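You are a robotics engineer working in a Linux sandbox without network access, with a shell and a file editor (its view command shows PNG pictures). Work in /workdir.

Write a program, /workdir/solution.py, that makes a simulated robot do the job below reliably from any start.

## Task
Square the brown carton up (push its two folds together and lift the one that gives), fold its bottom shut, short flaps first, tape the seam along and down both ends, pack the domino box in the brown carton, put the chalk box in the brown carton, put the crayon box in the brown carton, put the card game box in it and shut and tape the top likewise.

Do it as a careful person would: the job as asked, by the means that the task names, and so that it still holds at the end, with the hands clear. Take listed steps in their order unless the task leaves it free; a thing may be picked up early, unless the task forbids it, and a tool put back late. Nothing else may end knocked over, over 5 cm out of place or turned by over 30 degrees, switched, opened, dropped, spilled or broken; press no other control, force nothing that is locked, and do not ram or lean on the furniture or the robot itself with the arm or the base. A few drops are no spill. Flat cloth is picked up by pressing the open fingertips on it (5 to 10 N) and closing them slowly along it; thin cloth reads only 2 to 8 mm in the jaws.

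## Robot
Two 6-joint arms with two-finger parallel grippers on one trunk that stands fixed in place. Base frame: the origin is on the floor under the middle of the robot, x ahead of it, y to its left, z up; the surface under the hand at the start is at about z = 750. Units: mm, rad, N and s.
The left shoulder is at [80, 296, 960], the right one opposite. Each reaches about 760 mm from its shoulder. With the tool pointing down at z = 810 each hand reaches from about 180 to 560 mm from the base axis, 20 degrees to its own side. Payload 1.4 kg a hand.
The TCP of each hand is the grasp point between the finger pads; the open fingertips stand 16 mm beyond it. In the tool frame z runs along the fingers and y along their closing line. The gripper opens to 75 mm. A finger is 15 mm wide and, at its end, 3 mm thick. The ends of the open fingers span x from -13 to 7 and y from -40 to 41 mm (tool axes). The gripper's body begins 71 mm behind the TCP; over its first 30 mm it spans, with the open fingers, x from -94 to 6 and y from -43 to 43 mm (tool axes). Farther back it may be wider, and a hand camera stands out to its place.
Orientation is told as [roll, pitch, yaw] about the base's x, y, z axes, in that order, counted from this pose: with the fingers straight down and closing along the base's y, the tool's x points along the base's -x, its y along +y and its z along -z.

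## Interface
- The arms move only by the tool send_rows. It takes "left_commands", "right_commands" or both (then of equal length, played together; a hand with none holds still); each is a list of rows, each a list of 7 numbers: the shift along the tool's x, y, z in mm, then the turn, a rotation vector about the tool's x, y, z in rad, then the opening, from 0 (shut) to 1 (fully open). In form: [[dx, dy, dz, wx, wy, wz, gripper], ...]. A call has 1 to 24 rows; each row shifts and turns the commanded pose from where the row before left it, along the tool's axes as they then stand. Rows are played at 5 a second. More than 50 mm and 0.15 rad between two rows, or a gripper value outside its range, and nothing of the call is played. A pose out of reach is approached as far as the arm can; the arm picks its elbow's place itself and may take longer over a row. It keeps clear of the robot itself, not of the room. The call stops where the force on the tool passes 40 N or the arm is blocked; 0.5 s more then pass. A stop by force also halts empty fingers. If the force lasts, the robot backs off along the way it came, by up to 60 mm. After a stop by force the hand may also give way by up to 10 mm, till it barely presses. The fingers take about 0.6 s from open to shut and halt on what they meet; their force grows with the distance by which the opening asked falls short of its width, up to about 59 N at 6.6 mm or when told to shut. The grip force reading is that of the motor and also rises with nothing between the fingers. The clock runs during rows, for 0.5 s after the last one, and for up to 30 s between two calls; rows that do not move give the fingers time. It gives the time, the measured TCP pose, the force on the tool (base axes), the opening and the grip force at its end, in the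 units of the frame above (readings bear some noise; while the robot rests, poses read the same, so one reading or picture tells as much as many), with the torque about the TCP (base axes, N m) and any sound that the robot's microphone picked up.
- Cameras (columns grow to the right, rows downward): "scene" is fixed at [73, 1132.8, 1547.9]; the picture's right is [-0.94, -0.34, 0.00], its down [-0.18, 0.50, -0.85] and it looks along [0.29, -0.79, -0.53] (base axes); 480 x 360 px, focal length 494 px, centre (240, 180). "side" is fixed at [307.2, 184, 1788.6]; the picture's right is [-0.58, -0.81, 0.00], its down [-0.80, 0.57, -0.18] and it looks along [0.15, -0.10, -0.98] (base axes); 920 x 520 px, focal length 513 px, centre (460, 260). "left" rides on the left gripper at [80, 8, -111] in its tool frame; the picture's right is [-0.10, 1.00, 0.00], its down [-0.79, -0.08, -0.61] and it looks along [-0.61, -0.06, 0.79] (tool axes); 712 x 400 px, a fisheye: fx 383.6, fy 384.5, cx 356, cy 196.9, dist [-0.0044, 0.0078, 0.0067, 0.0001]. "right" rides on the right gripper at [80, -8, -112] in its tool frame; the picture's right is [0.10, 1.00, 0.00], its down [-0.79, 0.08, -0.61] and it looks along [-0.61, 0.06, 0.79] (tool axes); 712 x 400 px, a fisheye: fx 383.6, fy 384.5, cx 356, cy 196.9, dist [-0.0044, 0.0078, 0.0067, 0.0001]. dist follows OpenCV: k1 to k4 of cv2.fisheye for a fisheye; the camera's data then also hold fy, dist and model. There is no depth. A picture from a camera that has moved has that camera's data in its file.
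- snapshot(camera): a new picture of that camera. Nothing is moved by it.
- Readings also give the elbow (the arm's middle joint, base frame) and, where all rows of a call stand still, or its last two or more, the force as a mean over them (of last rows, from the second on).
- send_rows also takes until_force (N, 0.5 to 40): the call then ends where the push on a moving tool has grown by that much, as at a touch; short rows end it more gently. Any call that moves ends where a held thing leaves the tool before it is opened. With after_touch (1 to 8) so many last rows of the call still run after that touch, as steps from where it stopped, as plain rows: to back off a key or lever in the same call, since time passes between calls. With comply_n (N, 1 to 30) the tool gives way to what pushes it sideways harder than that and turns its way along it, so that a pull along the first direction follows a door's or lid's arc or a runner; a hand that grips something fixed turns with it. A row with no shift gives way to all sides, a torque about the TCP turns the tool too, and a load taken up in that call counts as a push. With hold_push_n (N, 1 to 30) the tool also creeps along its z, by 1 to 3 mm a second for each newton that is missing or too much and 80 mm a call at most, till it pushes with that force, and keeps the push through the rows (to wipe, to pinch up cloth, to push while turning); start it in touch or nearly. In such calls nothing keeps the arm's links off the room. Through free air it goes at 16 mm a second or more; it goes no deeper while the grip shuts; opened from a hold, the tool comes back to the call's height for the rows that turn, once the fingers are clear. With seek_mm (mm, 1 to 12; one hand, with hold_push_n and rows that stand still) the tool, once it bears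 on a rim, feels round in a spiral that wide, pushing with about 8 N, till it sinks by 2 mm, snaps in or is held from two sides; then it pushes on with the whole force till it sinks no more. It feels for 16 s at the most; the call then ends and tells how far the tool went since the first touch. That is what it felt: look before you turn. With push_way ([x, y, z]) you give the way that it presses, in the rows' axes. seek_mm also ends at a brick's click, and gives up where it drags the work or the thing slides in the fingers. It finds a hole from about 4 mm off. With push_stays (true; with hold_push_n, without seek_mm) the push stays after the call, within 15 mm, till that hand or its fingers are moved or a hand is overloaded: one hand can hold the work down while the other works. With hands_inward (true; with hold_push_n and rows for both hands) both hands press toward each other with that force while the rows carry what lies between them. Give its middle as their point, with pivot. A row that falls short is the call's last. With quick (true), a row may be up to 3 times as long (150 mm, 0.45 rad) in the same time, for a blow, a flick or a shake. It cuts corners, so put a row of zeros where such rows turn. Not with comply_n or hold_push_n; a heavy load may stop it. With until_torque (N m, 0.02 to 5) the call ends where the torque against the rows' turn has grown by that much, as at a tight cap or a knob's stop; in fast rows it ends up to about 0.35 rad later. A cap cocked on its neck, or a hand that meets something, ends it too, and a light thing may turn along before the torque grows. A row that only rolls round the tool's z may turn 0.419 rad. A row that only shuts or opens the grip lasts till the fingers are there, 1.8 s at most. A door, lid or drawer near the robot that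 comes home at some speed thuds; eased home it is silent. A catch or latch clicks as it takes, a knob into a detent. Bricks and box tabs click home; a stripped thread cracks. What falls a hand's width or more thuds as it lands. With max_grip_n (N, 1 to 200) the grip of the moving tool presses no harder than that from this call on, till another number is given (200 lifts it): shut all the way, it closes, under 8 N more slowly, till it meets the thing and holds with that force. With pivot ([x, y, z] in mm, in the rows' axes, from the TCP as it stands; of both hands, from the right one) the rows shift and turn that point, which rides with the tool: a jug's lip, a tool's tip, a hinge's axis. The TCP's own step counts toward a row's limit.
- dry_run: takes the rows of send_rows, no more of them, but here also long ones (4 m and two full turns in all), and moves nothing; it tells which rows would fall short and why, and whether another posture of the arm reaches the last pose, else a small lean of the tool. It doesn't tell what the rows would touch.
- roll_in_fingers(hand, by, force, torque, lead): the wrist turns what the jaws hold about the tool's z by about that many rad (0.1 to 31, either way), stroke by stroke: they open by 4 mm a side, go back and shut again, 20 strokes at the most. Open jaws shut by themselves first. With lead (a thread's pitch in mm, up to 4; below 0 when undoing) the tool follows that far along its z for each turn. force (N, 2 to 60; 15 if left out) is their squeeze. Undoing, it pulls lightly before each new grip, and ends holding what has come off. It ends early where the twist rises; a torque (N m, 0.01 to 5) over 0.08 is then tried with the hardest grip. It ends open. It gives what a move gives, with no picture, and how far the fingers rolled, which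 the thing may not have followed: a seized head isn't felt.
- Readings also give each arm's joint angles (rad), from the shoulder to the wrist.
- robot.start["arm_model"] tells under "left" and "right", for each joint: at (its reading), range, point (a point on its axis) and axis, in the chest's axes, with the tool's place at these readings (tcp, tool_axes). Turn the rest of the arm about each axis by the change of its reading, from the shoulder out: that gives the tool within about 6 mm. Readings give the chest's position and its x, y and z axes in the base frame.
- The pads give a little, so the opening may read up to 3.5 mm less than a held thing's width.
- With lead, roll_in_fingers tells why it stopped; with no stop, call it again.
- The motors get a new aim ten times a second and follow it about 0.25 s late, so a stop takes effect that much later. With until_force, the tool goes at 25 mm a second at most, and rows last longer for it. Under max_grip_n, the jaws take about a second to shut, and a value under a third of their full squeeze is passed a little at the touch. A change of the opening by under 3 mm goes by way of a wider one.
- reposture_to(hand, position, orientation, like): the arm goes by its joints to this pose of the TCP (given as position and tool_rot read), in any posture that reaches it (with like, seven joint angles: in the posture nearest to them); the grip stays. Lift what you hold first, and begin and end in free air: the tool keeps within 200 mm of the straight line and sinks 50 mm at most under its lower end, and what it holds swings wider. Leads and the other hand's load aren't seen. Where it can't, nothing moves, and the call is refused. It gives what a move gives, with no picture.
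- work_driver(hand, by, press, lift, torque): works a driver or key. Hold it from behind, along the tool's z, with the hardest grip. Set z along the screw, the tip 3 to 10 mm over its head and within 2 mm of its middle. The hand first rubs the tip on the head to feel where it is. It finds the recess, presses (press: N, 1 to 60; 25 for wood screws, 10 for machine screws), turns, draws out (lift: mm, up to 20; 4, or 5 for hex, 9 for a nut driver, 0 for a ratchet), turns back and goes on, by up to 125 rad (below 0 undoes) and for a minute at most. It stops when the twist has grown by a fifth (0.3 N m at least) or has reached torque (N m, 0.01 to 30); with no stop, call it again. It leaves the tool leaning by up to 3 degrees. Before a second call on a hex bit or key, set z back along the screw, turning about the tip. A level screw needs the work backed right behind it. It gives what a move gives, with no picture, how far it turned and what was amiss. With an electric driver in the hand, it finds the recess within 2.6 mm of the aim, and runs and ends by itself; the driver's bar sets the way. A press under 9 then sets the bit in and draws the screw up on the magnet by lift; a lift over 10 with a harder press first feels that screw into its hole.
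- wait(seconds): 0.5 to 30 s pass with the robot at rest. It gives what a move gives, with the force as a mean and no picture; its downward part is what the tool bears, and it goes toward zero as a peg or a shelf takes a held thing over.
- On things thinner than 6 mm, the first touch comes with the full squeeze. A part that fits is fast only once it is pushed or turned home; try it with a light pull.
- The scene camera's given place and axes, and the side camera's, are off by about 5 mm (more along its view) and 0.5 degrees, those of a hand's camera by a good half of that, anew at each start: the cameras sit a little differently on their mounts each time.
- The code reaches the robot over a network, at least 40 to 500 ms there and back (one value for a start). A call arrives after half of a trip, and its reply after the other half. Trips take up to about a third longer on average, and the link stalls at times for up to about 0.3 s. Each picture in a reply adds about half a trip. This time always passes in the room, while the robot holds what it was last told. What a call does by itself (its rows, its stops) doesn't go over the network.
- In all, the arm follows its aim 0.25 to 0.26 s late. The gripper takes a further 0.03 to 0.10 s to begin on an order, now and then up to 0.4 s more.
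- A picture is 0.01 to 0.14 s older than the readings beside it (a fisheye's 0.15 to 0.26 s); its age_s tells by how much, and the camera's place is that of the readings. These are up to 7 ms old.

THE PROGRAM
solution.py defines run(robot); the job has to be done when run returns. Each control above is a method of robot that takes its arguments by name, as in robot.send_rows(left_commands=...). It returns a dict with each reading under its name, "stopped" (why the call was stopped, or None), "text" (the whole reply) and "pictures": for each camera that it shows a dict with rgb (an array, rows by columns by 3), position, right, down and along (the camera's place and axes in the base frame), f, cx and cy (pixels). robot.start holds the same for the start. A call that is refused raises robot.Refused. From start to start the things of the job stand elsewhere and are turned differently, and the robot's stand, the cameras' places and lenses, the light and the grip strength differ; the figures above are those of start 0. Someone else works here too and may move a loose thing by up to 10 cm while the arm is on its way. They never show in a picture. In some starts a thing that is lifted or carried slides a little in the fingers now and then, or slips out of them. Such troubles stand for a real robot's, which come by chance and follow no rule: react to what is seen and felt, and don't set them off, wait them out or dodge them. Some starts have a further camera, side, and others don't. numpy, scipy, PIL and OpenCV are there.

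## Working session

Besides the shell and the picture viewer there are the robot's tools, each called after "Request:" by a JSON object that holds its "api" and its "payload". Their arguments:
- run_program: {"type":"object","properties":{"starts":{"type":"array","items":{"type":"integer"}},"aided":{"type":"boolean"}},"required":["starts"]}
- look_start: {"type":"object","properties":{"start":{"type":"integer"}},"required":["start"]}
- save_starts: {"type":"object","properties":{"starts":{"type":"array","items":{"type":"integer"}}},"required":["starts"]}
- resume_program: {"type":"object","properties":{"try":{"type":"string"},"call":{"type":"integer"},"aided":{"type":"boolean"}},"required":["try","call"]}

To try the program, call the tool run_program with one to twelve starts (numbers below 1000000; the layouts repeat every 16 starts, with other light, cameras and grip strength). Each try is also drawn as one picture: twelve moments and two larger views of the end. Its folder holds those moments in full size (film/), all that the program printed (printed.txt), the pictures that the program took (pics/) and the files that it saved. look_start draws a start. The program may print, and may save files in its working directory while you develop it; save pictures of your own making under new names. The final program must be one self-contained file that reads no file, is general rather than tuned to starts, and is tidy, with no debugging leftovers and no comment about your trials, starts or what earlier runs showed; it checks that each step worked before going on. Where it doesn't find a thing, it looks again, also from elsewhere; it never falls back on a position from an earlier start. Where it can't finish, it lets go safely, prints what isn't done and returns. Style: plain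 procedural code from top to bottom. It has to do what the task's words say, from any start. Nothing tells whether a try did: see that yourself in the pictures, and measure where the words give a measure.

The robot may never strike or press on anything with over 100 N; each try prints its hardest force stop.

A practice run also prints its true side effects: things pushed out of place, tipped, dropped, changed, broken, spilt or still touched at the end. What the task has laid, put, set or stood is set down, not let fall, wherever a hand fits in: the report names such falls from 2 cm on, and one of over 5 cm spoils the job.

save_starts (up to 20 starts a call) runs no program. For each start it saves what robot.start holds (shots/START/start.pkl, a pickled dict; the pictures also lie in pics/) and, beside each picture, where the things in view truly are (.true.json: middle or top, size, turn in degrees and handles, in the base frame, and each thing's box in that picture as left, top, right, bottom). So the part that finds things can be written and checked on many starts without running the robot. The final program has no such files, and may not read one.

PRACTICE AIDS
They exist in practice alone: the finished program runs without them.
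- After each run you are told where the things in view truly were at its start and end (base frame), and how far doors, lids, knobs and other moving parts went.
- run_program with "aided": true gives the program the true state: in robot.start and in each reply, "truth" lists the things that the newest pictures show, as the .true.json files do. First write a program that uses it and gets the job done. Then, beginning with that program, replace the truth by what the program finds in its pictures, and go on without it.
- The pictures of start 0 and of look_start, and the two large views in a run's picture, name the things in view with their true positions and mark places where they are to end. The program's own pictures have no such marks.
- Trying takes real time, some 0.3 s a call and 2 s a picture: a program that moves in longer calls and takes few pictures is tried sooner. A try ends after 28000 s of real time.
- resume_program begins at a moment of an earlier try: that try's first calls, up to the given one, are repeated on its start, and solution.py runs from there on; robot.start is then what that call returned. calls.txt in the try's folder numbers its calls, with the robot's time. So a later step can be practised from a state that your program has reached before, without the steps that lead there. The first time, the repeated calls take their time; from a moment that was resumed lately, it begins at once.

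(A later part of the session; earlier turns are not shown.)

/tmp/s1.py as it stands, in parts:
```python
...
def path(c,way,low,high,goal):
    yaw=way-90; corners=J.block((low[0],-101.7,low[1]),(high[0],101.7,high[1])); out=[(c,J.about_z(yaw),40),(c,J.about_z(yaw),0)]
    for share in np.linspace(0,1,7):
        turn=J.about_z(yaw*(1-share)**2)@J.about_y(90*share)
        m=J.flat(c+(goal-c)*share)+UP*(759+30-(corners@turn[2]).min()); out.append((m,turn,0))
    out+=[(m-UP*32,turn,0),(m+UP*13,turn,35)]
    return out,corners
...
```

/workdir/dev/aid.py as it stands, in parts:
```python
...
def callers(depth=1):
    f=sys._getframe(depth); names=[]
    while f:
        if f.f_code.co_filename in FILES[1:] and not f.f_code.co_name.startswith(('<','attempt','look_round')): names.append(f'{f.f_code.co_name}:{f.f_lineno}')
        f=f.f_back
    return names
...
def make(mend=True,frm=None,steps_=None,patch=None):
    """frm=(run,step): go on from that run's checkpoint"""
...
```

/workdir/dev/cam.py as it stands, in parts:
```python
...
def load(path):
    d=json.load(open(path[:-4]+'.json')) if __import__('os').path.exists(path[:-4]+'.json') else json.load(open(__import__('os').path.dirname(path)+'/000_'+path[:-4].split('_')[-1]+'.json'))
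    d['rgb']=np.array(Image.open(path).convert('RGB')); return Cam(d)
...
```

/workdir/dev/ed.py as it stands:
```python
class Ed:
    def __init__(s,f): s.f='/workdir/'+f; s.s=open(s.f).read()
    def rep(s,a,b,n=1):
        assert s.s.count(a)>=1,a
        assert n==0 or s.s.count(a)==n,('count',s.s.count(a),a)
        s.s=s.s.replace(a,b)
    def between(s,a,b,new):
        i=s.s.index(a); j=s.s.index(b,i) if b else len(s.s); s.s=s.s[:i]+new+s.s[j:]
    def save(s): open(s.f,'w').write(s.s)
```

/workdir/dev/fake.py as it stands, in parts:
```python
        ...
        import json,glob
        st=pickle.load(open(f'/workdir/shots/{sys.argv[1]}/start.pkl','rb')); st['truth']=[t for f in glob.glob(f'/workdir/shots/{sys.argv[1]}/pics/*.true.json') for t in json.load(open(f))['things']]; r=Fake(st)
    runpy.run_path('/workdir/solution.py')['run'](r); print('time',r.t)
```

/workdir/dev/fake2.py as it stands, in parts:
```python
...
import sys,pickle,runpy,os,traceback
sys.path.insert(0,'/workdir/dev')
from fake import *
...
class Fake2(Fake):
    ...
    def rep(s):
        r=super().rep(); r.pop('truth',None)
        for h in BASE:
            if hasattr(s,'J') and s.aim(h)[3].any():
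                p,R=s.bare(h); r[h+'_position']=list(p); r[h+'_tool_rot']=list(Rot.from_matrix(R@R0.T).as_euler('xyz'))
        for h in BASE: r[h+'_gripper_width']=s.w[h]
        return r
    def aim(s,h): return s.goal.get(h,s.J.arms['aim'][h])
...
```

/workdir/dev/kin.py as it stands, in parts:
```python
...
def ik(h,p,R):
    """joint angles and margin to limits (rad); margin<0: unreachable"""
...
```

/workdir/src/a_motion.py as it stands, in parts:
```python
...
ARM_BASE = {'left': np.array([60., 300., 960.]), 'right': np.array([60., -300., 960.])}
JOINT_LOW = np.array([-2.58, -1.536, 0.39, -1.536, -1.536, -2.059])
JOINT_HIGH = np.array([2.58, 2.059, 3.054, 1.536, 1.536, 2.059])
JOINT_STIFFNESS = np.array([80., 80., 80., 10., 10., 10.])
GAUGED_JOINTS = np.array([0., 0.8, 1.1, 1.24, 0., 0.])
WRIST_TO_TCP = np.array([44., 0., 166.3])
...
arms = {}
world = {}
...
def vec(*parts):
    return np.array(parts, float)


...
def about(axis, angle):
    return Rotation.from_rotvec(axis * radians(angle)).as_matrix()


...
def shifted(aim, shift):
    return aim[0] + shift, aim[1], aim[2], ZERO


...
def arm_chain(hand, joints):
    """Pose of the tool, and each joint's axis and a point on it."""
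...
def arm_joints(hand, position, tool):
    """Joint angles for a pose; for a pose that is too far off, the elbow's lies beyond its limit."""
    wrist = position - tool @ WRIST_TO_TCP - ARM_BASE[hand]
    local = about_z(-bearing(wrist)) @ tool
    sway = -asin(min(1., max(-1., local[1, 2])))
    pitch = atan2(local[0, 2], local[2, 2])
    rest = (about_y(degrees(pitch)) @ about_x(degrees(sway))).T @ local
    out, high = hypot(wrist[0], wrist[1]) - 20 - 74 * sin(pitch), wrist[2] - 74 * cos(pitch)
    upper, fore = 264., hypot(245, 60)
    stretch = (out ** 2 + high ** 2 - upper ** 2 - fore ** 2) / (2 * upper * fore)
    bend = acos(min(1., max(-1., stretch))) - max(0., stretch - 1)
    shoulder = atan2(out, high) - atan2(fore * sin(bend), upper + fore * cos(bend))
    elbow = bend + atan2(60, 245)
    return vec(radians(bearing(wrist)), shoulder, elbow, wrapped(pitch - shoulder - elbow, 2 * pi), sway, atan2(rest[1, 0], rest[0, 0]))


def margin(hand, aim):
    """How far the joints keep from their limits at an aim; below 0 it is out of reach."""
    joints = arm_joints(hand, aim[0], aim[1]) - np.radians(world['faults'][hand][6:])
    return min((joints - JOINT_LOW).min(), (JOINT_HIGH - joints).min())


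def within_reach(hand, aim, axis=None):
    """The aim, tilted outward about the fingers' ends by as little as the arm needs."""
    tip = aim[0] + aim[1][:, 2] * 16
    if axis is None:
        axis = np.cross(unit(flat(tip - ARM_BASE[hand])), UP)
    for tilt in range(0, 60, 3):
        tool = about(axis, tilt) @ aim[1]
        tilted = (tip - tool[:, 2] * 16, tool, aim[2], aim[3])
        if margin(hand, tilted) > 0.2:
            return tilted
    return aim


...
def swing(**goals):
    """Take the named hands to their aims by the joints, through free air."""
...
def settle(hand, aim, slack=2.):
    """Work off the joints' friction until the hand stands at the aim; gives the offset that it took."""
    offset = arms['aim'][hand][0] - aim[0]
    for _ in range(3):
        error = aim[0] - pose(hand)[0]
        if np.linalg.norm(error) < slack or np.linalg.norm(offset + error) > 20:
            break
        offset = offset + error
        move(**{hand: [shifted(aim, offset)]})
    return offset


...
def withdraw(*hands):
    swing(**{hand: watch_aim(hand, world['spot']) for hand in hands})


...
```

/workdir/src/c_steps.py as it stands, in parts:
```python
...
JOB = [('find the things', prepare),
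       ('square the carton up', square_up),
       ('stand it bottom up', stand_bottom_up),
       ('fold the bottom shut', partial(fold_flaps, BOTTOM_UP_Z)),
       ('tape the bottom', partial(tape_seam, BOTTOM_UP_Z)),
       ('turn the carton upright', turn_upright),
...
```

```bash
cd /workdir; sed -n '/^def ik/,/^def /p' dev/kin.py; cat > /tmp/dbg.py <<'P'
import sys,os,pickle
sys.path.insert(0,'/workdir/dev'); os.chdir('/tmp/fk'); os.environ['OFF']='1.2'; os.environ['LAY']=sys.argv[1]
import fake2,aid,numpy as np
from kin import *
np.set_printoptions(precision=2,suppress=True)
r=fake2.Fake2(pickle.load(open(f'/workdir/shots/{sys.argv[1]}/start.pkl','rb')))
def tell(what,val):
    if what.startswith('reach'):
        h=what.split()[1]; print(what,val,r.names[2:5],r.J.arm_joints(h,*r.P[h]),ik(h,*r.P[h])[0],r.P[h][0])
r.tell=tell
def patch(J,spy):
    mv=J.move
    def move(*a,**k):
        try: mv(*a,**k)
        except J.Stopped:
            for h in J.HANDS:
                if h in k: print(h,[ (J.arm_joints(h,*w[:2]),round(J.margin(h,w),2)) for w in k[h][-2:]],k[h][-1][0],min(J.margin(h,w) for w in k[h]),J.world['faults'][h][6:])
            raise
    J.move=move
aid.make(patch=patch)(r)
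P
for s in 19 22 28; do python /tmp/dbg.py $s 2>&1 | head -8 | cut -c1-250; done
```

```text
def ik(h,p,R):
    """joint angles and margin to limits (rad); margin<0: unreachable"""
    u=p-R@V(44,0,166.3)-BASE[h]
    t0=atan2(u[1],u[0]); A=Rz(t0); M=A.T@R
    t4=-asin(np.clip(M[1,2],-1,1)); ph=atan2(M[0,2],M[2,2])
    N=(Ry(ph)@Rx(t4)).T@M; t5=atan2(N[1,0],N[0,0])
    r=hypot(u[0],u[1])-20-74*sin(ph); z=u[2]-74*cos(ph); d=hypot(r,z)
    c=(d*d-L1*L1-L2*L2)/(2*L1*L2)
    if abs(c)>1: return None,-1-(abs(c)-1)
    b=acos(c); t1=atan2(r,z)-atan2(L2*sin(b),L1+L2*cos(b)); t2=b+OFF
    t3=wrap(ph-t1-t2)
    t=V(t0,t1,t2,t3,t4,t5)
    return t,min((t-LO).min(),(HI-t).min(),b-0.15)
def jac(h,t):
right [(array([ 0.23,  1.11,  0.28,  1.72,  0.  , -1.74]), np.float64(-0.13)), (array([ 0.18,  1.11,  0.41,  1.62,  0.  , -1.91]), np.float64(-0.03))] [ 572.61 -247.6   907.57] -0.14143772262895538 [ 0.13  0.09 -0.44  3.21  0.19 -2.07]
# back_off Stopped('the right hand cannot reach') ['grip_box:174', 'approach:119']
All steps are done.
reach right -1.02 ['grip_box:192', 'pick_box:207', 'put_in_carton:894'] [ 0.2   1.41  0.22  1.56 -0.03  0.2 ] None [ 524.97 -189.53  810.37]
All steps are done.
reach left -0.06 ['swing:410', 'turn_for_taping:596', 'attempt:26'] [-0.43  0.97  0.33  1.57  0.66  1.01] [-0.43  0.97  0.33  1.57  0.66  1.01] [ 479.62   25.15 1007.54]
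reach right -0.02 ['swing:410', 'turn_crosswise:528', 'attempt:26'] [ 0.09  1.22  0.37  1.55 -1.02 -0.4 ] [ 0.09  1.22  0.37  1.55 -1.02 -0.4 ] [ 520.7  -125.71  927.7 ]
All steps are done.
```

```bash
cd /workdir; cat > /tmp/e5.py <<'P'
import sys; sys.path.insert(0,'/workdir/dev')
from ed import Ed
e=Ed('src/a_motion.py')
e.between("    return arm_chain(hand, np.clip(joints + np.array(efforts)","\n\n\n# ---","""    joints = joints + np.array(efforts) / JOINT_STIFFNESS - offsets
    joints += vec(0, -0.5, 1, -0.5, 0, 0) * max(0., JOINT_LOW[2] + 0.01 - joints[2])
    return arm_chain(hand, np.clip(joints, JOINT_LOW + 0.01, JOINT_HIGH - 0.01))[:2]""")
e.between("    for tilt in range(0, 60, 3):","\n\n\ndef arm_errors","""    tried = []
    for tilt in range(0, 60, 3):
        tool = about(axis, tilt) @ aim[1]
        tried.append((tip - tool[:, 2] * 16, tool, aim[2], aim[3]))
        if margin(hand, tried[-1]) > 0.2:
            break
    return max(tried, key=partial(margin, hand))""")
e.save()
P
python /tmp/e5.py; for s in 19 22 28; do python /tmp/dbg.py $s 2>&1 | head -8 | cut -c1-250; done
```

```text
All steps are done.
right [(array([ 0.22,  1.46,  0.21,  1.47, -0.  ,  0.22]), np.float64(-0.18))] [ 539.29 -184.38  785.81] -0.18212665572425504 [-0.48 -0.11  0.12 -3.47  1.57 -0.25]
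# back_off Stopped('the right hand cannot reach') ['pick_box:207', 'grip_box:186']
All steps are done.
All steps are done.
```

```bash
cd /workdir; cat > /tmp/e6.py <<'P'
import sys; sys.path.insert(0,'/workdir/dev')
from ed import Ed
e=Ed('src/a_motion.py')
e.between('def margin','def within_reach','''def margin(hand, aim):
    """How far, in rad, the joints keep from their limits at an aim; of the arm's spare length, 50 mm count as 1 rad."""
    joints = arm_joints(hand, aim[0], aim[1]) - np.radians(world['faults'][hand][6:])
    spare, bend = np.minimum(joints - JOINT_LOW, JOINT_HIGH - joints), joints[2] - STRAIGHT_ELBOW
    return min(*spare[[0, 1, 3, 4, 5]], JOINT_HIGH[2] - joints[2], 2.6 * bend, 1.3 * bend ** 2)


''')
e.rep("elbow = bend + atan2(60, 245)","elbow = bend + STRAIGHT_ELBOW")
e.rep("GAUGED_JOINTS = np.array","STRAIGHT_ELBOW = atan2(60, 245)\nGAUGED_JOINTS = np.array")
e.rep("JOINT_LOW = np.array([-2.58, -1.536, 0.39,","JOINT_LOW = np.array([-2.58, -1.536, 0.35,")
e.rep("for a pose that is too far off, the elbow's lies beyond its limit","for a pose that is too far off, the elbow is bent past straight")
e.save()
P
python /tmp/e6.py; cat > /tmp/dbg2.py <<'P'
import sys,os,pickle
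sys.path.insert(0,'/workdir/dev'); os.chdir('/tmp/fk'); os.environ['LAY']=sys.argv[1]
import fake2,aid,numpy as np
r=fake2.Fake2(pickle.load(open(f'/workdir/shots/{sys.argv[1]}/start.pkl','rb'))); r.tell=lambda *a:0; W={}
def patch(J,spy):
    pl=J.play
    def play(rows,g):
        for h in rows:
            a=rows[h][-1]; b=J.arm_joints(h,*a[:2])[2]-J.STRAIGHT_ELBOW; s=min(129*b,64.5*b*b); n=aid.callers()[0]
            if s<14 and not n.startswith(('approach','lift_away')): W[n+h[0]]=min(W.get(n+h[0],99),round(s))
        return pl(rows,g)
    J.play=play
aid.make(patch=patch)(r); print(sys.argv[1],*[f'{k}={v}' for k,v in W.items()])
P
seq 0 15 | xargs -P2 -I{} python /tmp/dbg2.py {} 2>&1 | grep -v "All steps" | cut -c1-250
```

```text
1 turn_for_taping:596l=5
0 grip_box:183l=11 grip_box:187l=11 grip_box:178r=13 turn_for_taping:596l=9
2 grip_box:178r=13 grip_box:183r=7 grip_box:187r=7 turn_for_taping:596l=9 grip_box:178l=11
3 set_box_down:218r=12 set_box_down:220r=12 turn_for_taping:596l=9 grip_box:183r=9 grip_box:187r=9 grip_box:192r=13
4 turn_for_taping:596l=9
5 turn_for_taping:596l=9
6 grip_box:183l=9 grip_box:187l=9 grip_box:192l=12 set_box_down:218r=12 set_box_down:220r=12 grip_box:183r=12 grip_box:187r=12 slide_flat_carton:313r=14 turn_for_taping:596l=9
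7 turn_for_taping:596l=5
8 turn_for_taping:596l=9
9 turn_for_taping:596l=9
11 turn_for_taping:596l=9 grip_box:178l=14 grip_box:183l=8 grip_box:187l=8 drag_box:150r=12 grip_box:183r=10 grip_box:187r=10 grip_box:192r=14
10 set_box_down:218r=12 set_box_down:220r=12 turn_for_taping:596l=9 grip_box:183l=11 grip_box:187l=11 grip_box:192l=13 grip_box:183r=9 grip_box:187r=9 grip_box:192r=13
12 turn_for_taping:596l=5
13 turn_for_taping:596l=9
14 turn_for_taping:596l=9
15 turn_for_taping:596l=9
```

```bash
cd /workdir; python - <<'P'
import sys; sys.path.insert(0,'/workdir/dev')
from ed import Ed
e=Ed('src/a_motion.py')
e.rep("if np.linalg.norm(error) < slack or np.linalg.norm(offset + error) > 20:","if np.linalg.norm(error) < slack or np.linalg.norm(offset + error) > 20 or margin(hand, shifted(aim, offset + error)) < -0.1:")
e.save()
P
cat > solution.py <<'P'
import sys; sys.path.insert(0,'/workdir/dev')
import aid
def patch(J,spy):
    prep=J.JOB[0][1]
    def first():
        prep(); J.withdraw(*J.HANDS); J.arms['astray']=set(J.HANDS)
        p,R=J.arms['sent']['left']; J.arms['sent']['left']=p+J.vec(0,12,0),R
        J.withdraw(*J.HANDS); J.swing(**{h:J.shifted(J.arms['aim'][h],J.vec(60,0,-60)) for h in J.HANDS}); J.withdraw(*J.HANDS)
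    J.JOB[0]=('x',first)
run=aid.make(patch=patch,steps_=1)
P
```

```text
(no output)
```

Request:
{"api": "run_program", "payload": {"starts": [43], "aided": true}}

```text
start 43: the program ran to its end; ended at 34 s after 25 calls; force stops 0; side effects: none; picture: runs/053_start43/film.png
truly, at the start (base frame, mm): brown carton middle [490.0, 130.0, 761.0], turned -90.0 degrees; domino box middle [580.0, 341.0, 777.0], turned 95.0 degrees; brown carton inside top [445.0, 130.0, 832.0], turned -90.0 degrees; chalk box middle [337.0, 72.0, 774.0], turned -93.0 degrees; crayon box middle [380.0, 378.0, 773.0], turned -120.0 degrees; card game box middle [652.0, -99.0, 771.0], turned -81.0 degrees; brown carton back bottom flap middle [404.0, -10.0, 770.0], turned to 0.0 degrees (shut 90.0, open 0.0); brown carton left bottom flap middle [408.0, 160.0, 767.0], turned to 0.0 degrees (shut 90.0, open 0.0); brown carton front bottom flap middle [404.0, 130.0, 761.0], turned to 0.0 degrees (shut 90.0, open 0.0); brown carton back wall middle [490.0, -10.0, 770.0], turned to 178.0 degrees (shut 90.0, open 0.0); black work board middle [490.0, 60.0, 754.0], turned -90.0 degrees; base tier left door middle [437.0, 527.0, 871.0], turned to 0.0 degrees (shut 0.0, open 150.0); brown carton left wall middle [490.0, 160.0, 767.0], turned to 2.0 degrees (shut 90.0, open 0.0); brown carton back top flap middle [576.0, -10.0, 770.0], turned to 0.0 degrees (shut 90.0, open 0.0); base tier front snap bead middle [546.0, 530.0, 967.0], slid to 0.0 (shut 0.0, open 4.0); brown carton left top flap middle [572.0, 160.0, 767.0], turned to 0.0 degrees (shut 90.0, open 0.0)
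truly, at the end (base frame, mm): brown carton middle [490.0, 130.0, 761.0], turned -90.0 degrees; domino box middle [580.0, 341.0, 777.0], turned 95.0 degrees; brown carton inside top [445.0, 130.0, 832.0], turned -90.0 degrees; chalk box middle [337.0, 72.0, 774.0], turned -93.0 degrees; crayon box middle [380.0, 378.0, 773.0], turned -120.0 degrees; card game box middle [652.0, -99.0, 771.0], turned -81.0 degrees; brown carton left bottom flap middle [408.0, 160.0, 767.0], turned to 0.0 degrees (shut 90.0, open 0.0); brown carton front bottom flap middle [404.0, 130.0, 761.0], turned to 0.0 degrees (shut 90.0, open 0.0); brown carton back bottom flap middle [404.0, -10.0, 770.0], turned to 0.0 degrees (shut 90.0, open 0.0); brown carton left wall middle [490.0, 160.0, 767.0], turned to 2.0 degrees (shut 90.0, open 0.0); black work board middle [490.0, 60.0, 754.0], turned -90.0 degrees; brown carton back wall middle [490.0, -10.0, 770.0], turned to 178.0 degrees (shut 90.0, open 0.0); red tape gun middle [498.0, -300.0, 788.0], turned 0.0 degrees; brown carton left top flap middle [572.0, 160.0, 767.0], turned to 0.0 degrees (shut 90.0, open 0.0)
truly, parts that move: brown carton back bottom flap turns from 90 (shut) to 0 (open) degrees: 0 at the start, 0 to 0 on the way, 0 at the end; brown carton left bottom flap turns from 90 (shut) to 0 (open) degrees: 0 at the start, 0 to 0 on the way, 0 at the end; brown carton front bottom flap turns from 90 (shut) to 0 (open) degrees: 0 at the start, 0 to 0 on the way, 0 at the end; brown carton back wall turns from 90 (shut) to 0 (open) degrees: 178 at the start, 178 to 178 on the way, 178 at the end; base tier left door turns from 0 (shut) to 150 (open) degrees: 0 at the start, 0 to 0 on the way, 0 at the end; brown carton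 left wall turns from 90 (shut) to 0 (open) degrees: 2 at the start, 2 to 2 on the way, 2 at the end; brown carton back top flap turns from 90 (shut) to 0 (open) degrees: 0 at the start, 0 to 0 on the way, 0 at the end; base tier front snap bead slides from 0 (shut) to 4 (open) mm: 0 at the start, 0 to 0 on the way, 0 at the end
All steps are done.
t 34.1 cpu 11 MB 299 C 490 60 765 top 1.00 -0.00 0.00 az 90 th 2 b 0 -0 0 0 t 0 ? ? ?
```

```bash
cd /workdir; cat runs/053_start43/vis.txt | cut -c1-200; cut -c1-110 runs/053_start43/trace.txt
```

```text
4 c19 ok board 490.6 60.7 -0.1 0.2 -0.0 0.1 2.8 1.7 -0.1 | -0.3 0.0 0.1 2.2 -1.9 0.8 | 0.89 cpu3
4 c19 ok carton lying e 1.8 1.9 -0.5 0.1  ((0.55),[(0.55),(0.55),(0.55),(0.55),(0.16),(0.55),(0.44),(0.55),(0.56)]) cpu4
4 c19 ok gun e 0.5 1.2 -0.0 ((4.24),(0.76)) cpu1
4 c19 ok domino box survey e 2.3 1.0 0.1  ((5.18),[(0.93),(0.62)]) cpu1
4 c19 ok chalk box survey e 1.0 0.5 0.2  ((6.11),[(0.86),(0.23)]) cpu1
4 c19 ok crayon box survey e 1.7 1.4 -0.1  ((4.64),[(0.84),(0.20)]) cpu1
4 c19 ok card game box survey e 1.8 -1.0 0.4  ((3.95),[(0.82),(0.18)]) cpu1
STEP 0 call 0 t 0.0
1 t2 lookouts:105<survey:582 l[1 1 -0 F 0 1 0 w75] r[2 1 0 F 1 1 1 w75] | C 490 59 766 top 1.00 -0.00 0.00 az 
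2 t3 look:93<lookouts:106  | C 490 59 766 top 1.00 -0.00 0.00 az 90 th 2 b 0 ? 0 0 t 0 ? ? ? 
5 t5 lookouts:105<survey:582 l[2 -1 1 F 1 0 -0 w75] r[1 1 0 F 1 2 2 w75] | C 490 59 766 top 1.00 -0.00 0.00 az
6 t6 look:93<lookouts:106  | C 490 59 766 top 1.00 -0.00 0.00 az 90 th 2 b 0 ? 0 0 t 0 ? ? ? 
9 t8 look:93<survey:583  | C 490 59 765 top 1.00 -0.00 -0.00 az 90 th 2 b 0 ? 0 0 t 0 ? ? ? 
12 t11 lookouts:105<survey:582 l[-0 3 -0 F -2 1 -1 w75] r[-0 -2 0 F 0 -1 -2 w75] | C 490 60 765 top 1.00 -0.00
13 t12 look:93<lookouts:106  | C 490 60 765 top 1.00 -0.00 -0.00 az 90 th 2 b 0 ? 0 0 t 0 ? 0 ? 
16 t16 lookouts:105<survey:582 l[1 -1 -1 F 1 -0 1 w75] r[0 1 -1 F -1 -1 -0 w75] | C 490 59 766 top 1.00 -0.00 
17 t17 look:93<lookouts:106  | C 490 59 766 top 1.00 -0.00 0.00 az 90 th 2 b 0 ? 0 0 t 0 ? ? ? 
20 t29 run:969 l[2 1 2 F -1 1 0 w75] r[2 -1 1 F 0 0 -1 w75] | C 490 60 765 top 1.00 -0.00 0.00 az 90 th 2 b 0 
21 t30 run:969 l[-1 -10 0 F 0 1 0 w75] r[2 -1 1 F 1 0 1 w75] | C 490 60 765 top 1.00 -0.00 -0.00 az 90 th 2 b 
22 t31 REPOSTURE run:969 r[1 -1 1 F -0 -0 1 w75] | C 490 60 765 top 1.00 -0.00 -0.00 az 90 th 2 b 0 -0 0 0 t ?
23 t31 REPOSTURE run:969 l[0 -1 0 F 2 -1 1 w75] | C 490 60 765 top 1.00 -0.00 -0.00 az 90 th 2 b 0 -0 0 0 t ? 
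24 t33 run:969 l[-0 -1 2 F -0 0 0 w75] r[1 1 2 F 0 0 -0 w75] | C 490 60 765 top 1.00 -0.00 0.00 az 90 th 2 b 0
25 t34 run:969 l[-1 -1 -2 F 0 0 -0 w75] r[1 -0 -2 F 0 1 1 w75] | C 490 60 765 top 1.00 -0.00 0.00 az 90 th 2 b
STEP 1 call 25 t 34.1
```

```bash
cd /workdir; cp /tmp/sol_aid.py solution.py; cat solution.py; rm -rf src_v5; cp -r src src_v5
```

```text
import sys; sys.path.insert(0,'/workdir/dev')
import aid
run=aid.make()
```

Request:
{"api": "run_program", "payload": {"starts": [43,47,38,39,41,32,33,34,36,42], "aided": true}}

```text
start 43: the program ran to its end; ended at 740 s after 480 calls; force stops 2, the hardest at 41 N; side effects: none; picture: runs/054_start43/film.png
truly, at the start (base frame, mm): brown carton middle [490.0, 130.0, 761.0], turned -90.0 degrees; domino box middle [580.0, 341.0, 777.0], turned 95.0 degrees; brown carton inside top [445.0, 130.0, 832.0], turned -90.0 degrees; chalk box middle [337.0, 72.0, 774.0], turned -93.0 degrees; crayon box middle [380.0, 378.0, 773.0], turned -120.0 degrees; card game box middle [652.0, -99.0, 771.0], turned -81.0 degrees; brown carton back bottom flap middle [404.0, -10.0, 770.0], turned to 0.0 degrees (shut 90.0, open 0.0); brown carton left bottom flap middle [408.0, 160.0, 767.0], turned to 0.0 degrees (shut 90.0, open 0.0); brown carton front bottom flap middle [404.0, 130.0, 761.0], turned to 0.0 degrees (shut 90.0, open 0.0); brown carton back wall middle [490.0, -10.0, 770.0], turned to 178.0 degrees (shut 90.0, open 0.0); black work board middle [490.0, 60.0, 754.0], turned -90.0 degrees; base tier left door middle [437.0, 527.0, 871.0], turned to 0.0 degrees (shut 0.0, open 150.0); brown carton left wall middle [490.0, 160.0, 767.0], turned to 2.0 degrees (shut 90.0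, open 0.0); brown carton back top flap middle [576.0, -10.0, 770.0], turned to 0.0 degrees (shut 90.0, open 0.0); base tier front snap bead middle [546.0, 530.0, 967.0], slid to 0.0 (shut 0.0, open 4.0); brown carton left top flap middle [572.0, 160.0, 767.0], turned to 0.0 degrees (shut 90.0, open 0.0)
truly, at the end (base frame, mm): brown carton middle [463.0, 11.0, 811.0], turned -96.0 degrees; domino box middle [401.0, 82.0, 784.0], turned -6.0 degrees; chalk box middle [370.0, -32.0, 781.0], turned -8.0 degrees; crayon box middle [418.0, 16.0, 810.0], turned -4.0 degrees; card game box middle [391.0, 19.0, 804.0], turned -7.0 degrees; brown carton right top flap middle [381.0, -82.0, 894.0], turned to 1.4 degrees (shut 90.0, open 0.0); brown carton left top flap middle [401.0, 119.0, 894.0], turned to 1.5 degrees (shut 90.0, open 0.0); brown carton back top flap middle [354.0, 22.0, 872.0], turned to 73.4 degrees (shut 90.0, open 0.0); brown carton back wall middle [320.0, 25.0, 811.0], turned to 90.3 degrees (shut 90.0, open 0.0); brown carton right wall middle [381.0, -83.0, 811.0], turned to 89.7 degrees (shut 90.0, open 0.0); brown carton left wall middle [401.0, 120.0, 811.0], turned to 89.7 degrees (shut 90.0, open 0.0); brown carton front top flap middle [463.0, 11.0, 898.0], turned to -1.4 degrees (shut 90.0, open 0.0); brown carton left bottom flap middle [398.0, 84.0, 764.0], turned to 89.7 degrees (shut 90.0, open 0.0); brown carton right bottom flap middle [384.0, -48.0, 764.0], turned to 89.7 degrees (shut 90.0, open 0.0); brown carton front bottom flap middle [427.0, 15.0, 761.0], turned to 90.1 degrees (shut 90.0, open 0.0); black work board middle [490.0, 60.0, 754.0], turned -90.0 degrees
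truly, parts that move: brown carton back bottom flap turns from 90 (shut) to 0 (open) degrees: 0 at the start, -0.3 to 90.3 on the way, 90 at the end; brown carton left bottom flap turns from 90 (shut) to 0 (open) degrees: 0 at the start, -0.3 to 143.3 on the way, 89.7 at the end; brown carton front bottom flap turns from 90 (shut) to 0 (open) degrees: 0 at the start, 0 to 90.4 on the way, 90.1 at the end; brown carton back wall turns from 90 (shut) to 0 (open) degrees: 178 at the start, 45 to 178 on the way, 90.3 at the end; base tier left door turns from 0 (shut) to 150 (open) degrees: 0 at the start, 0 to 0 on the way, 0 at the end; brown carton left wall turns from 90 (shut) to 0 (open) degrees: 2 at the start, 2 to 135 on the way, 89.7 at the end; brown carton back top flap turns from 90 (shut) to 0 (open) degrees: 0 at the start, -1.8 to 138.9 on the way, 73.4 at the end; base tier front snap bead slides from 0 (shut) to 4 (open) mm: 0 at the start, 0 to 0 on the way, 0 at the end
Gave up (the short flaps do not stay folded). Not done: fold the top shut; tape the top; put the tape gun back; end
t 739.9 cpu 61 MB 304 C 391 18 811 top -0.00 0.00 1.00 az 84 th 90 b 90 90 90 ? t 2 1 -1 73

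start 47: the program ran to its end; ended at 569 s after 373 calls; force stops 0; side effects: none; picture: runs/054_start47/film.png
truly, at the start (base frame, mm): domino box middle [478.0, 226.0, 777.0], turned -77.0 degrees; brown carton inside top [345.0, 30.0, 832.0], turned -90.0 degrees; chalk box middle [213.0, -34.0, 774.0], turned -99.0 degrees; crayon box middle [359.0, 306.0, 773.0], turned 55.0 degrees; card game box middle [435.0, -275.0, 771.0], turned 5.0 degrees; brown carton back bottom flap middle [304.0, -110.0, 770.0], turned to 0.0 degrees (shut 90.0, open 0.0); brown carton back wall middle [390.0, -110.0, 770.0], turned to 178.0 degrees (shut 90.0, open 0.0); black work board middle [390.0, -40.0, 754.0], turned -90.0 degrees; brown carton front bottom flap middle [304.0, 30.0, 761.0], turned to 0.0 degrees (shut 90.0, open 0.0); brown carton back top flap middle [476.0, -110.0, 770.0], turned to 0.0 degrees (shut 90.0, open 0.0); brown carton left bottom flap middle [308.0, 60.0, 767.0], turned to 0.0 degrees (shut 90.0, open 0.0); brown carton left wall middle [390.0, 60.0, 767.0], turned to 2.0 degrees (shut 90.0, open 0.0); brown carton front top flap middle [476.0, 30.0, 761.0], turned to 0.0 degrees (shut 90.0, open 0.0); brown carton left top flap middle [472.0, 60.0, 767.0], turned to 0.0 degrees (shut 90.0, open 0.0); base tier left door middle [336.0, 437.0, 871.0], turned to 0.0 degrees (shut 0.0, open 150.0); base tier front snap bead middle [445.0, 439.0, 967.0], slid to 0.0 (shut 0.0, open 4.0)
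truly, at the end (base frame, mm): brown carton middle [476.0, 18.0, 811.0], turned -91.0 degrees; domino box middle [403.0, 79.0, 784.0], turned 1.0 degrees; brown carton inside top [405.0, 20.0, 767.0], turned -91.0 degrees; chalk box middle [213.0, -34.0, 774.0], turned -99.0 degrees; crayon box middle [359.0, 306.0, 773.0], turned 55.0 degrees; card game box middle [531.0, -255.0, 771.0], turned 60.0 degrees; brown carton back top flap middle [334.0, 16.0, 898.0], turned to 1.3 degrees (shut 90.0, open 0.0); brown carton left top flap middle [407.0, 119.0, 894.0], turned to -0.2 degrees (shut 90.0, open 0.0); brown carton right top flap middle [403.0, -85.0, 894.0], turned to -0.0 degrees (shut 90.0, open 0.0); brown carton back wall middle [333.0, 16.0, 811.0], turned to 92.3 degrees (shut 90.0, open 0.0); brown carton left wall middle [407.0, 119.0, 811.0], turned to 87.7 degrees (shut 90.0, open 0.0); brown carton right wall middle [403.0, -85.0, 811.0], turned to 87.7 degrees (shut 90.0, open 0.0); brown carton front top flap middle [476.0, 19.0, 898.0], turned to 0.9 degrees (shut 90.0, open 0.0); brown carton left bottom flap middle [407.0, 83.0, 765.0], turned to 89.9 degrees (shut 90.0, open 0.0); brown carton right bottom flap middle [402.0, -49.0, 765.0], turned to 89.9 degrees (shut 90.0, open 0.0); base tier left door middle [336.0, 437.0, 871.0], turned to 0.0 degrees (shut 0.0, open 150.0)
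truly, parts that move: brown carton back bottom flap turns from 90 (shut) to 0 (open) degrees: 0 at the start, -1 to 90.3 on the way, 90.1 at the end; brown carton back wall turns from 90 (shut) to 0 (open) degrees: 178 at the start, 45 to 178 on the way, 92.3 at the end; brown carton front bottom flap turns from 90 (shut) to 0 (open) degrees: 0 at the start, -1 to 90.4 on the way, 90.2 at the end; brown carton back top flap turns from 90 (shut) to 0 (open) degrees: 0 at the start, -1.5 to 1.3 on the way, 1.3 at the end; brown carton left bottom flap turns from 90 (shut) to 0 (open) degrees: 0 at the start, 0 to 143.9 on the way, 89.9 at the end; brown carton left wall turns from 90 (shut) to 0 (open) degrees: 2 at the start, 2 to 135 on the way, 87.7 at the end; brown carton front top flap turns from 90 (shut) to 0 (open) degrees: 0 at the start, -0.5 to 2.6 on the way, 0.9 at the end; brown carton left top flap turns from 90 (shut) to 0 (open) degrees: 0 at the start, -0.2 to 5.7 on the way, -0.2 at the end
Gave up (an arm fell short). Not done: pack the chalk box; pack the crayon box; pack the card game box; fold the top shut; tape the top; put the tape gun back; end
t 569.1 cpu 44 MB 301 C 405 17 812 top 0.00 0.00 1.00 az 89 th 88 b 90 90 ? ? t -0 -0 1 1

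start 38: the program ran to its end; ended at 747 s after 533 calls; force stops 2, the hardest at 40 N; side effects: crayon box was let fall 3 cm into its place; picture: runs/054_start38/film.png
truly, at the start (base frame, mm): brown carton middle [491.0, 112.0, 761.0], turned -84.0 degrees; domino box middle [574.0, 377.0, 777.0], turned -128.0 degrees; brown carton inside top [447.0, 108.0, 832.0], turned -84.0 degrees; chalk box middle [327.0, -137.0, 774.0], turned 112.0 degrees; crayon box middle [377.0, 282.0, 773.0], turned -128.0 degrees; card game box middle [535.0, -175.0, 771.0], turned 5.0 degrees; base tier left door middle [436.0, 537.0, 871.0], turned to 0.0 degrees (shut 0.0, open 150.0); base tier left snap bead middle [312.0, 738.0, 967.0], slid to 0.0 (shut 0.0, open 4.0); base tier left side panel middle [310.0, 738.0, 872.0], turned to 90.0 degrees (shut 0.0, open 90.0); red tape gun middle [499.0, -300.0, 788.0], turned 0.0 degrees; base tier front snap bead middle [545.0, 539.0, 967.0], slid to 0.0 (shut 0.0, open 4.0); base tier door frame middle [545.0, 537.0, 846.0], turned to 90.0 degrees (shut 0.0, open 90.0); brown carton right bottom flap middle [427.0, -65.0, 763.0], turned to -0.0 degrees (shut 90.0, open 0.0); sponge middle [610.0, -620.0, 766.0]; brown carton back bottom flap middle [420.0, -36.0, 770.0], turned to 0.0 degrees (shut 90.0, open 0.0)
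truly, at the end (base frame, mm): brown carton middle [475.0, 15.0, 811.0], turned -90.0 degrees; domino box middle [401.0, 77.0, 784.0], turned 180.0 degrees; chalk box middle [385.0, -41.0, 781.0], turned 174.0 degrees; crayon box middle [452.0, 9.0, 810.0], turned 2.0 degrees; card game box middle [411.0, 13.0, 803.0], turned 0.0 degrees; brown carton left top flap middle [403.0, 116.0, 894.0], turned to 1.4 degrees (shut 90.0, open 0.0); brown carton right top flap middle [403.0, -86.0, 894.0], turned to 1.4 degrees (shut 90.0, open 0.0); brown carton back top flap middle [366.0, 15.0, 870.0], turned to 76.8 degrees (shut 90.0, open 0.0); brown carton back wall middle [331.0, 15.0, 811.0], turned to 90.2 degrees (shut 90.0, open 0.0); brown carton left wall middle [403.0, 117.0, 811.0], turned to 89.8 degrees (shut 90.0, open 0.0); brown carton right wall middle [403.0, -87.0, 811.0], turned to 89.8 degrees (shut 90.0, open 0.0); brown carton front top flap middle [476.0, 15.0, 898.0], turned to -1.3 degrees (shut 90.0, open 0.0); brown carton left bottom flap middle [403.0, 81.0, 764.0], turned to 89.7 degrees (shut 90.0, open 0.0); brown carton right bottom flap middle [403.0, -51.0, 764.0], turned to 89.7 degrees (shut 90.0, open 0.0); brown carton front bottom flap middle [439.0, 15.0, 761.0], turned to 90.0 degrees (shut 90.0, open 0.0); black work board middle [490.0, 60.0, 754.0], turned -90.0 degrees
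truly, parts that move: base tier left door turns from 0 (shut) to 150 (open) degrees: 0 at the start, 0 to 0 on the way, 0 at the end; base tier left snap bead slides from 0 (shut) to 4 (open) mm: 0 at the start, 0 to 0 on the way, 0 at the end; base tier left side panel turns from 0 (shut) to 90 (open) degrees: 90 at the start, 90 to 90 on the way, 90 at the end; base tier front snap bead slides from 0 (shut) to 4 (open) mm: 0 at the start, 0 to 0 on the way, 0 at the end; base tier door frame turns from 0 (shut) to 90 (open) degrees: 90 at the start, 90 to 90 on the way, 90 at the end; brown carton right bottom flap turns from 90 (shut) to 0 (open) degrees: -0 at the start, -0 to 145 on the way, 89.7 at the end; brown carton back bottom flap turns from 90 (shut) to 0 (open) degrees: 0 at the start, -0.1 to 90.3 on the way, 90 at the end; brown carton left bottom flap turns from 90 (shut) to 0 (open) degrees: 0 at the start, 0 to 144 on the way, 89.7 at the end
Gave up (the short flaps do not stay folded). Not done: fold the top shut; tape the top; put the tape gun back; end
t 747.1 cpu 56 MB 299 C 403 15 811 top -0.00 0.00 1.00 az 90 th 90 b 90 90 90 ? t 1 1 -1 77

start 39: the program ran to its end; ended at 223 s after 152 calls; force stops 0; side effects: none; picture: runs/054_start39/film.png
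truly, at the start (base frame, mm): brown carton middle [331.0, 82.0, 761.0], turned -96.0 degrees; domino box middle [533.0, 178.0, 777.0], turned 82.0 degrees; brown carton inside top [287.0, 86.0, 832.0], turned -96.0 degrees; chalk box middle [288.0, -311.0, 774.0], turned -109.0 degrees; crayon box middle [433.0, 246.0, 773.0], turned 30.0 degrees; card game box middle [495.0, -323.0, 771.0], turned -69.0 degrees; base tier left snap bead middle [212.0, 588.0, 967.0], slid to 0.0 (shut 0.0, open 4.0); base tier left side panel middle [210.0, 588.0, 872.0], turned to 90.0 degrees (shut 0.0, open 90.0); base tier left door middle [336.0, 387.0, 871.0], turned to 0.0 degrees (shut 0.0, open 150.0); brown carton back wall middle [316.0, -57.0, 770.0], turned to 178.0 degrees (shut 90.0, open 0.0); brown carton back bottom flap middle [230.0, -48.0, 770.0], turned to 0.0 degrees (shut 90.0, open 0.0); brown carton back top flap middle [402.0, -67.0, 770.0], turned to 0.0 degrees (shut 90.0, open 0.0); black work board middle [390.0, -90.0, 754.0], turned -90.0 degrees; base tier door frame middle [445.0, 387.0, 846.0], turned to 90.0 degrees (shut 0.0, open 90.0); brown carton front bottom flap middle [245.0, 91.0, 761.0], turned to 0.0 degrees (shut 90.0, open 0.0); brown carton front top flap middle [417.0, 72.0, 761.0], turned to 0.0 degrees (shut 90.0, open 0.0)
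truly, at the end (base frame, mm): brown carton middle [336.0, -3.0, 880.0], turned -92.0 degrees; domino box middle [533.0, 178.0, 777.0], turned 82.0 degrees; brown carton inside top [407.0, -5.0, 925.0], turned -92.0 degrees; chalk box middle [288.0, -311.0, 774.0], turned -109.0 degrees; crayon box middle [426.0, 275.0, 773.0], turned 0.0 degrees; card game box middle [495.0, -323.0, 771.0], turned -69.0 degrees; brown carton front bottom flap middle [336.0, -3.0, 967.0], turned to 0.1 degrees (shut 90.0, open 0.0); brown carton right bottom flap middle [405.0, -70.0, 930.0], turned to 85.2 degrees (shut 90.0, open 0.0); brown carton left bottom flap middle [410.0, 62.0, 930.0], turned to 86.2 degrees (shut 90.0, open 0.0); brown carton right wall middle [405.0, -106.0, 880.0], turned to 90.8 degrees (shut 90.0, open 0.0); brown carton left wall middle [410.0, 98.0, 880.0], turned to 90.8 degrees (shut 90.0, open 0.0); brown carton back bottom flap middle [479.0, -5.0, 967.0], turned to 0.0 degrees (shut 90.0, open 0.0); brown carton back wall middle [479.0, -5.0, 880.0], turned to 89.2 degrees (shut 90.0, open 0.0); brown carton right top flap middle [405.0, -106.0, 798.0], turned to -0.0 degrees (shut 90.0, open 0.0); brown carton left top flap middle [410.0, 98.0, 798.0], turned to 0.0 degrees (shut 90.0, open 0.0); base tier front snap bead middle [445.0, 389.0, 967.0], slid to 0.0 (shut 0.0, open 4.0)
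truly, parts that move: base tier left snap bead slides from 0 (shut) to 4 (open) mm: 0 at the start, 0 to 0 on the way, 0 at the end; base tier left side panel turns from 0 (shut) to 90 (open) degrees: 90 at the start, 90 to 90 on the way, 90 at the end; base tier left door turns from 0 (shut) to 150 (open) degrees: 0 at the start, 0 to 0 on the way, 0 at the end; brown carton back wall turns from 90 (shut) to 0 (open) degrees: 178 at the start, 45 to 178 on the way, 89.2 at the end; brown carton back bottom flap turns from 90 (shut) to 0 (open) degrees: 0 at the start, 0 to 0 on the way, 0 at the end; brown carton back top flap turns from 90 (shut) to 0 (open) degrees: 0 at the start, 0 to 0.2 on the way, 0.2 at the end; base tier door frame turns from 0 (shut) to 90 (open) degrees: 90 at the start, 90 to 90 on the way, 90 at the end; brown carton front bottom flap turns from 90 (shut) to 0 (open) degrees: 0 at the start, 0 to 0.1 on the way, 0.1 at the end
Gave up (the carton does not turn). Not done: fold the bottom shut; tape the bottom; turn the carton upright; pack the domino box; pack the chalk box; pack the crayon box; pack the card game box; fold the top shut; tape the top; put the tape gun back; end
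t 222.6 cpu 29 MB 303 C 407 -4 880 top 0.00 0.00 -1.00 az 89 th 91 b 86 85 0 0 t 0 -0 ? ?

start 41: the program ran to its end; ended at 997 s after 615 calls; force stops 0; side effects: none; picture: runs/054_start41/film.png
truly, at the start (base frame, mm): brown carton middle [390.0, 80.0, 761.0], turned -90.0 degrees; domino box middle [513.0, 315.0, 777.0], turned -112.0 degrees; brown carton inside top [345.0, 80.0, 832.0], turned -90.0 degrees; chalk box middle [235.0, -83.0, 774.0], turned -96.0 degrees; crayon box middle [234.0, 249.0, 773.0], turned 110.0 degrees; card game box middle [515.0, -232.0, 771.0], turned 25.0 degrees; brown carton back bottom flap middle [304.0, -60.0, 770.0], turned to 0.0 degrees (shut 90.0, open 0.0); brown carton left bottom flap middle [308.0, 110.0, 767.0], turned to 0.0 degrees (shut 90.0, open 0.0); brown carton back wall middle [390.0, -60.0, 770.0], turned to 178.0 degrees (shut 90.0, open 0.0); brown carton left wall middle [390.0, 110.0, 767.0], turned to 2.0 degrees (shut 90.0, open 0.0); brown carton front bottom flap middle [304.0, 80.0, 761.0], turned to 0.0 degrees (shut 90.0, open 0.0); black work board middle [390.0, 10.0, 754.0], turned -90.0 degrees; brown carton left top flap middle [472.0, 110.0, 767.0], turned to 0.0 degrees (shut 90.0, open 0.0); base tier left door middle [358.0, 484.0, 871.0], turned to 0.0 degrees (shut 0.0, open 150.0); brown carton back top flap middle [476.0, -60.0, 770.0], turned to 0.0 degrees (shut 90.0, open 0.0); brown carton front top flap middle [476.0, 80.0, 761.0], turned to 0.0 degrees (shut 90.0, open 0.0)
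truly, at the end (base frame, mm): brown carton middle [439.0, 77.0, 811.0], turned -30.0 degrees; brown carton left top flap middle [347.0, 47.0, 858.0], turned to 90.0 degrees (shut 90.0, open 0.0); brown carton left wall middle [316.0, 64.0, 811.0], turned to 89.2 degrees (shut 90.0, open 0.0); brown carton back top flap middle [387.0, -18.0, 862.0], turned to 90.1 degrees (shut 90.0, open 0.0); brown carton front top flap middle [421.0, 46.0, 862.0], turned to 90.3 degrees (shut 90.0, open 0.0); brown carton back wall middle [370.0, -49.0, 811.0], turned to 90.8 degrees (shut 90.0, open 0.0); brown carton right top flap middle [462.0, -19.0, 858.0], turned to 90.0 degrees (shut 90.0, open 0.0); black work board middle [390.0, 10.0, 754.0], turned -90.0 degrees; red tape gun middle [399.0, -350.0, 788.0], turned 1.0 degrees; base tier left door middle [358.0, 484.0, 871.0], turned to 0.0 degrees (shut 0.0, open 150.0); base tier front snap bead middle [467.0, 485.0, 967.0], slid to 0.0 (shut 0.0, open 4.0)
truly, parts that move: brown carton back bottom flap turns from 90 (shut) to 0 (open) degrees: 0 at the start, -1.5 to 90.3 on the way, 90 at the end; brown carton left bottom flap turns from 90 (shut) to 0 (open) degrees: 0 at the start, 0 to 141.7 on the way, 89.7 at the end; brown carton back wall turns from 90 (shut) to 0 (open) degrees: 178 at the start, 45 to 178 on the way, 90.8 at the end; brown carton left wall turns from 90 (shut) to 0 (open) degrees: 2 at the start, 2 to 135 on the way, 89.2 at the end; brown carton front bottom flap turns from 90 (shut) to 0 (open) degrees: 0 at the start, 0 to 90.4 on the way, 90.1 at the end; brown carton left top flap turns from 90 (shut) to 0 (open) degrees: 0 at the start, -0.1 to 140.8 on the way, 90 at the end;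 base tier left door turns from 0 (shut) to 150 (open) degrees: 0 at the start, 0 to 0 on the way, 0 at the end; brown carton back top flap turns from 90 (shut) to 0 (open) degrees: 0 at the start, -2.4 to 90.3 on the way, 90.1 at the end
All steps are done.
t 995.9 cpu 57 MB 303 C 404 14 811 top -0.00 0.00 1.00 az 151 th 89 b ? ? ? ? t 90 90 90 90

start 32: the program ran to its end; ended at 829 s after 596 calls; force stops 2, the hardest at 40 N; side effects: crayon box was let fall 4 cm into its place; card game box was let fall 3 cm into its place; picture: runs/054_start32/film.png
truly, at the start (base frame, mm): domino box middle [538.0, 413.0, 777.0], turned -88.0 degrees; brown carton inside top [435.0, 166.0, 832.0], turned -90.0 degrees; chalk box middle [390.0, -139.0, 774.0], turned 2.0 degrees; crayon box middle [426.0, 330.0, 773.0], turned -171.0 degrees; card game box middle [562.0, -149.0, 771.0], turned -14.0 degrees; brown carton left bottom flap middle [398.0, 196.0, 767.0], turned to 0.0 degrees (shut 90.0, open 0.0); brown carton front bottom flap middle [394.0, 166.0, 761.0], turned to 0.0 degrees (shut 90.0, open 0.0); brown carton left wall middle [480.0, 196.0, 767.0], turned to 2.0 degrees (shut 90.0, open 0.0); red tape gun middle [489.0, -263.0, 788.0], turned 0.0 degrees; brown carton back bottom flap middle [394.0, 26.0, 770.0], turned to 0.0 degrees (shut 90.0, open 0.0); black work board middle [480.0, 96.0, 754.0], turned -90.0 degrees; brown carton left top flap middle [563.0, 196.0, 767.0], turned to 0.0 degrees (shut 90.0, open 0.0); brown carton right bottom flap middle [398.0, -4.0, 763.0], turned to -0.0 degrees (shut 90.0, open 0.0); brown carton front top flap middle [566.0, 166.0, 761.0], turned to 0.0 degrees (shut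 90.0, open 0.0); brown carton back wall middle [480.0, 26.0, 770.0], turned to 178.0 degrees (shut 90.0, open 0.0); base tier left door middle [436.0, 587.0, 871.0], turned to 0.0 degrees (shut 0.0, open 150.0)
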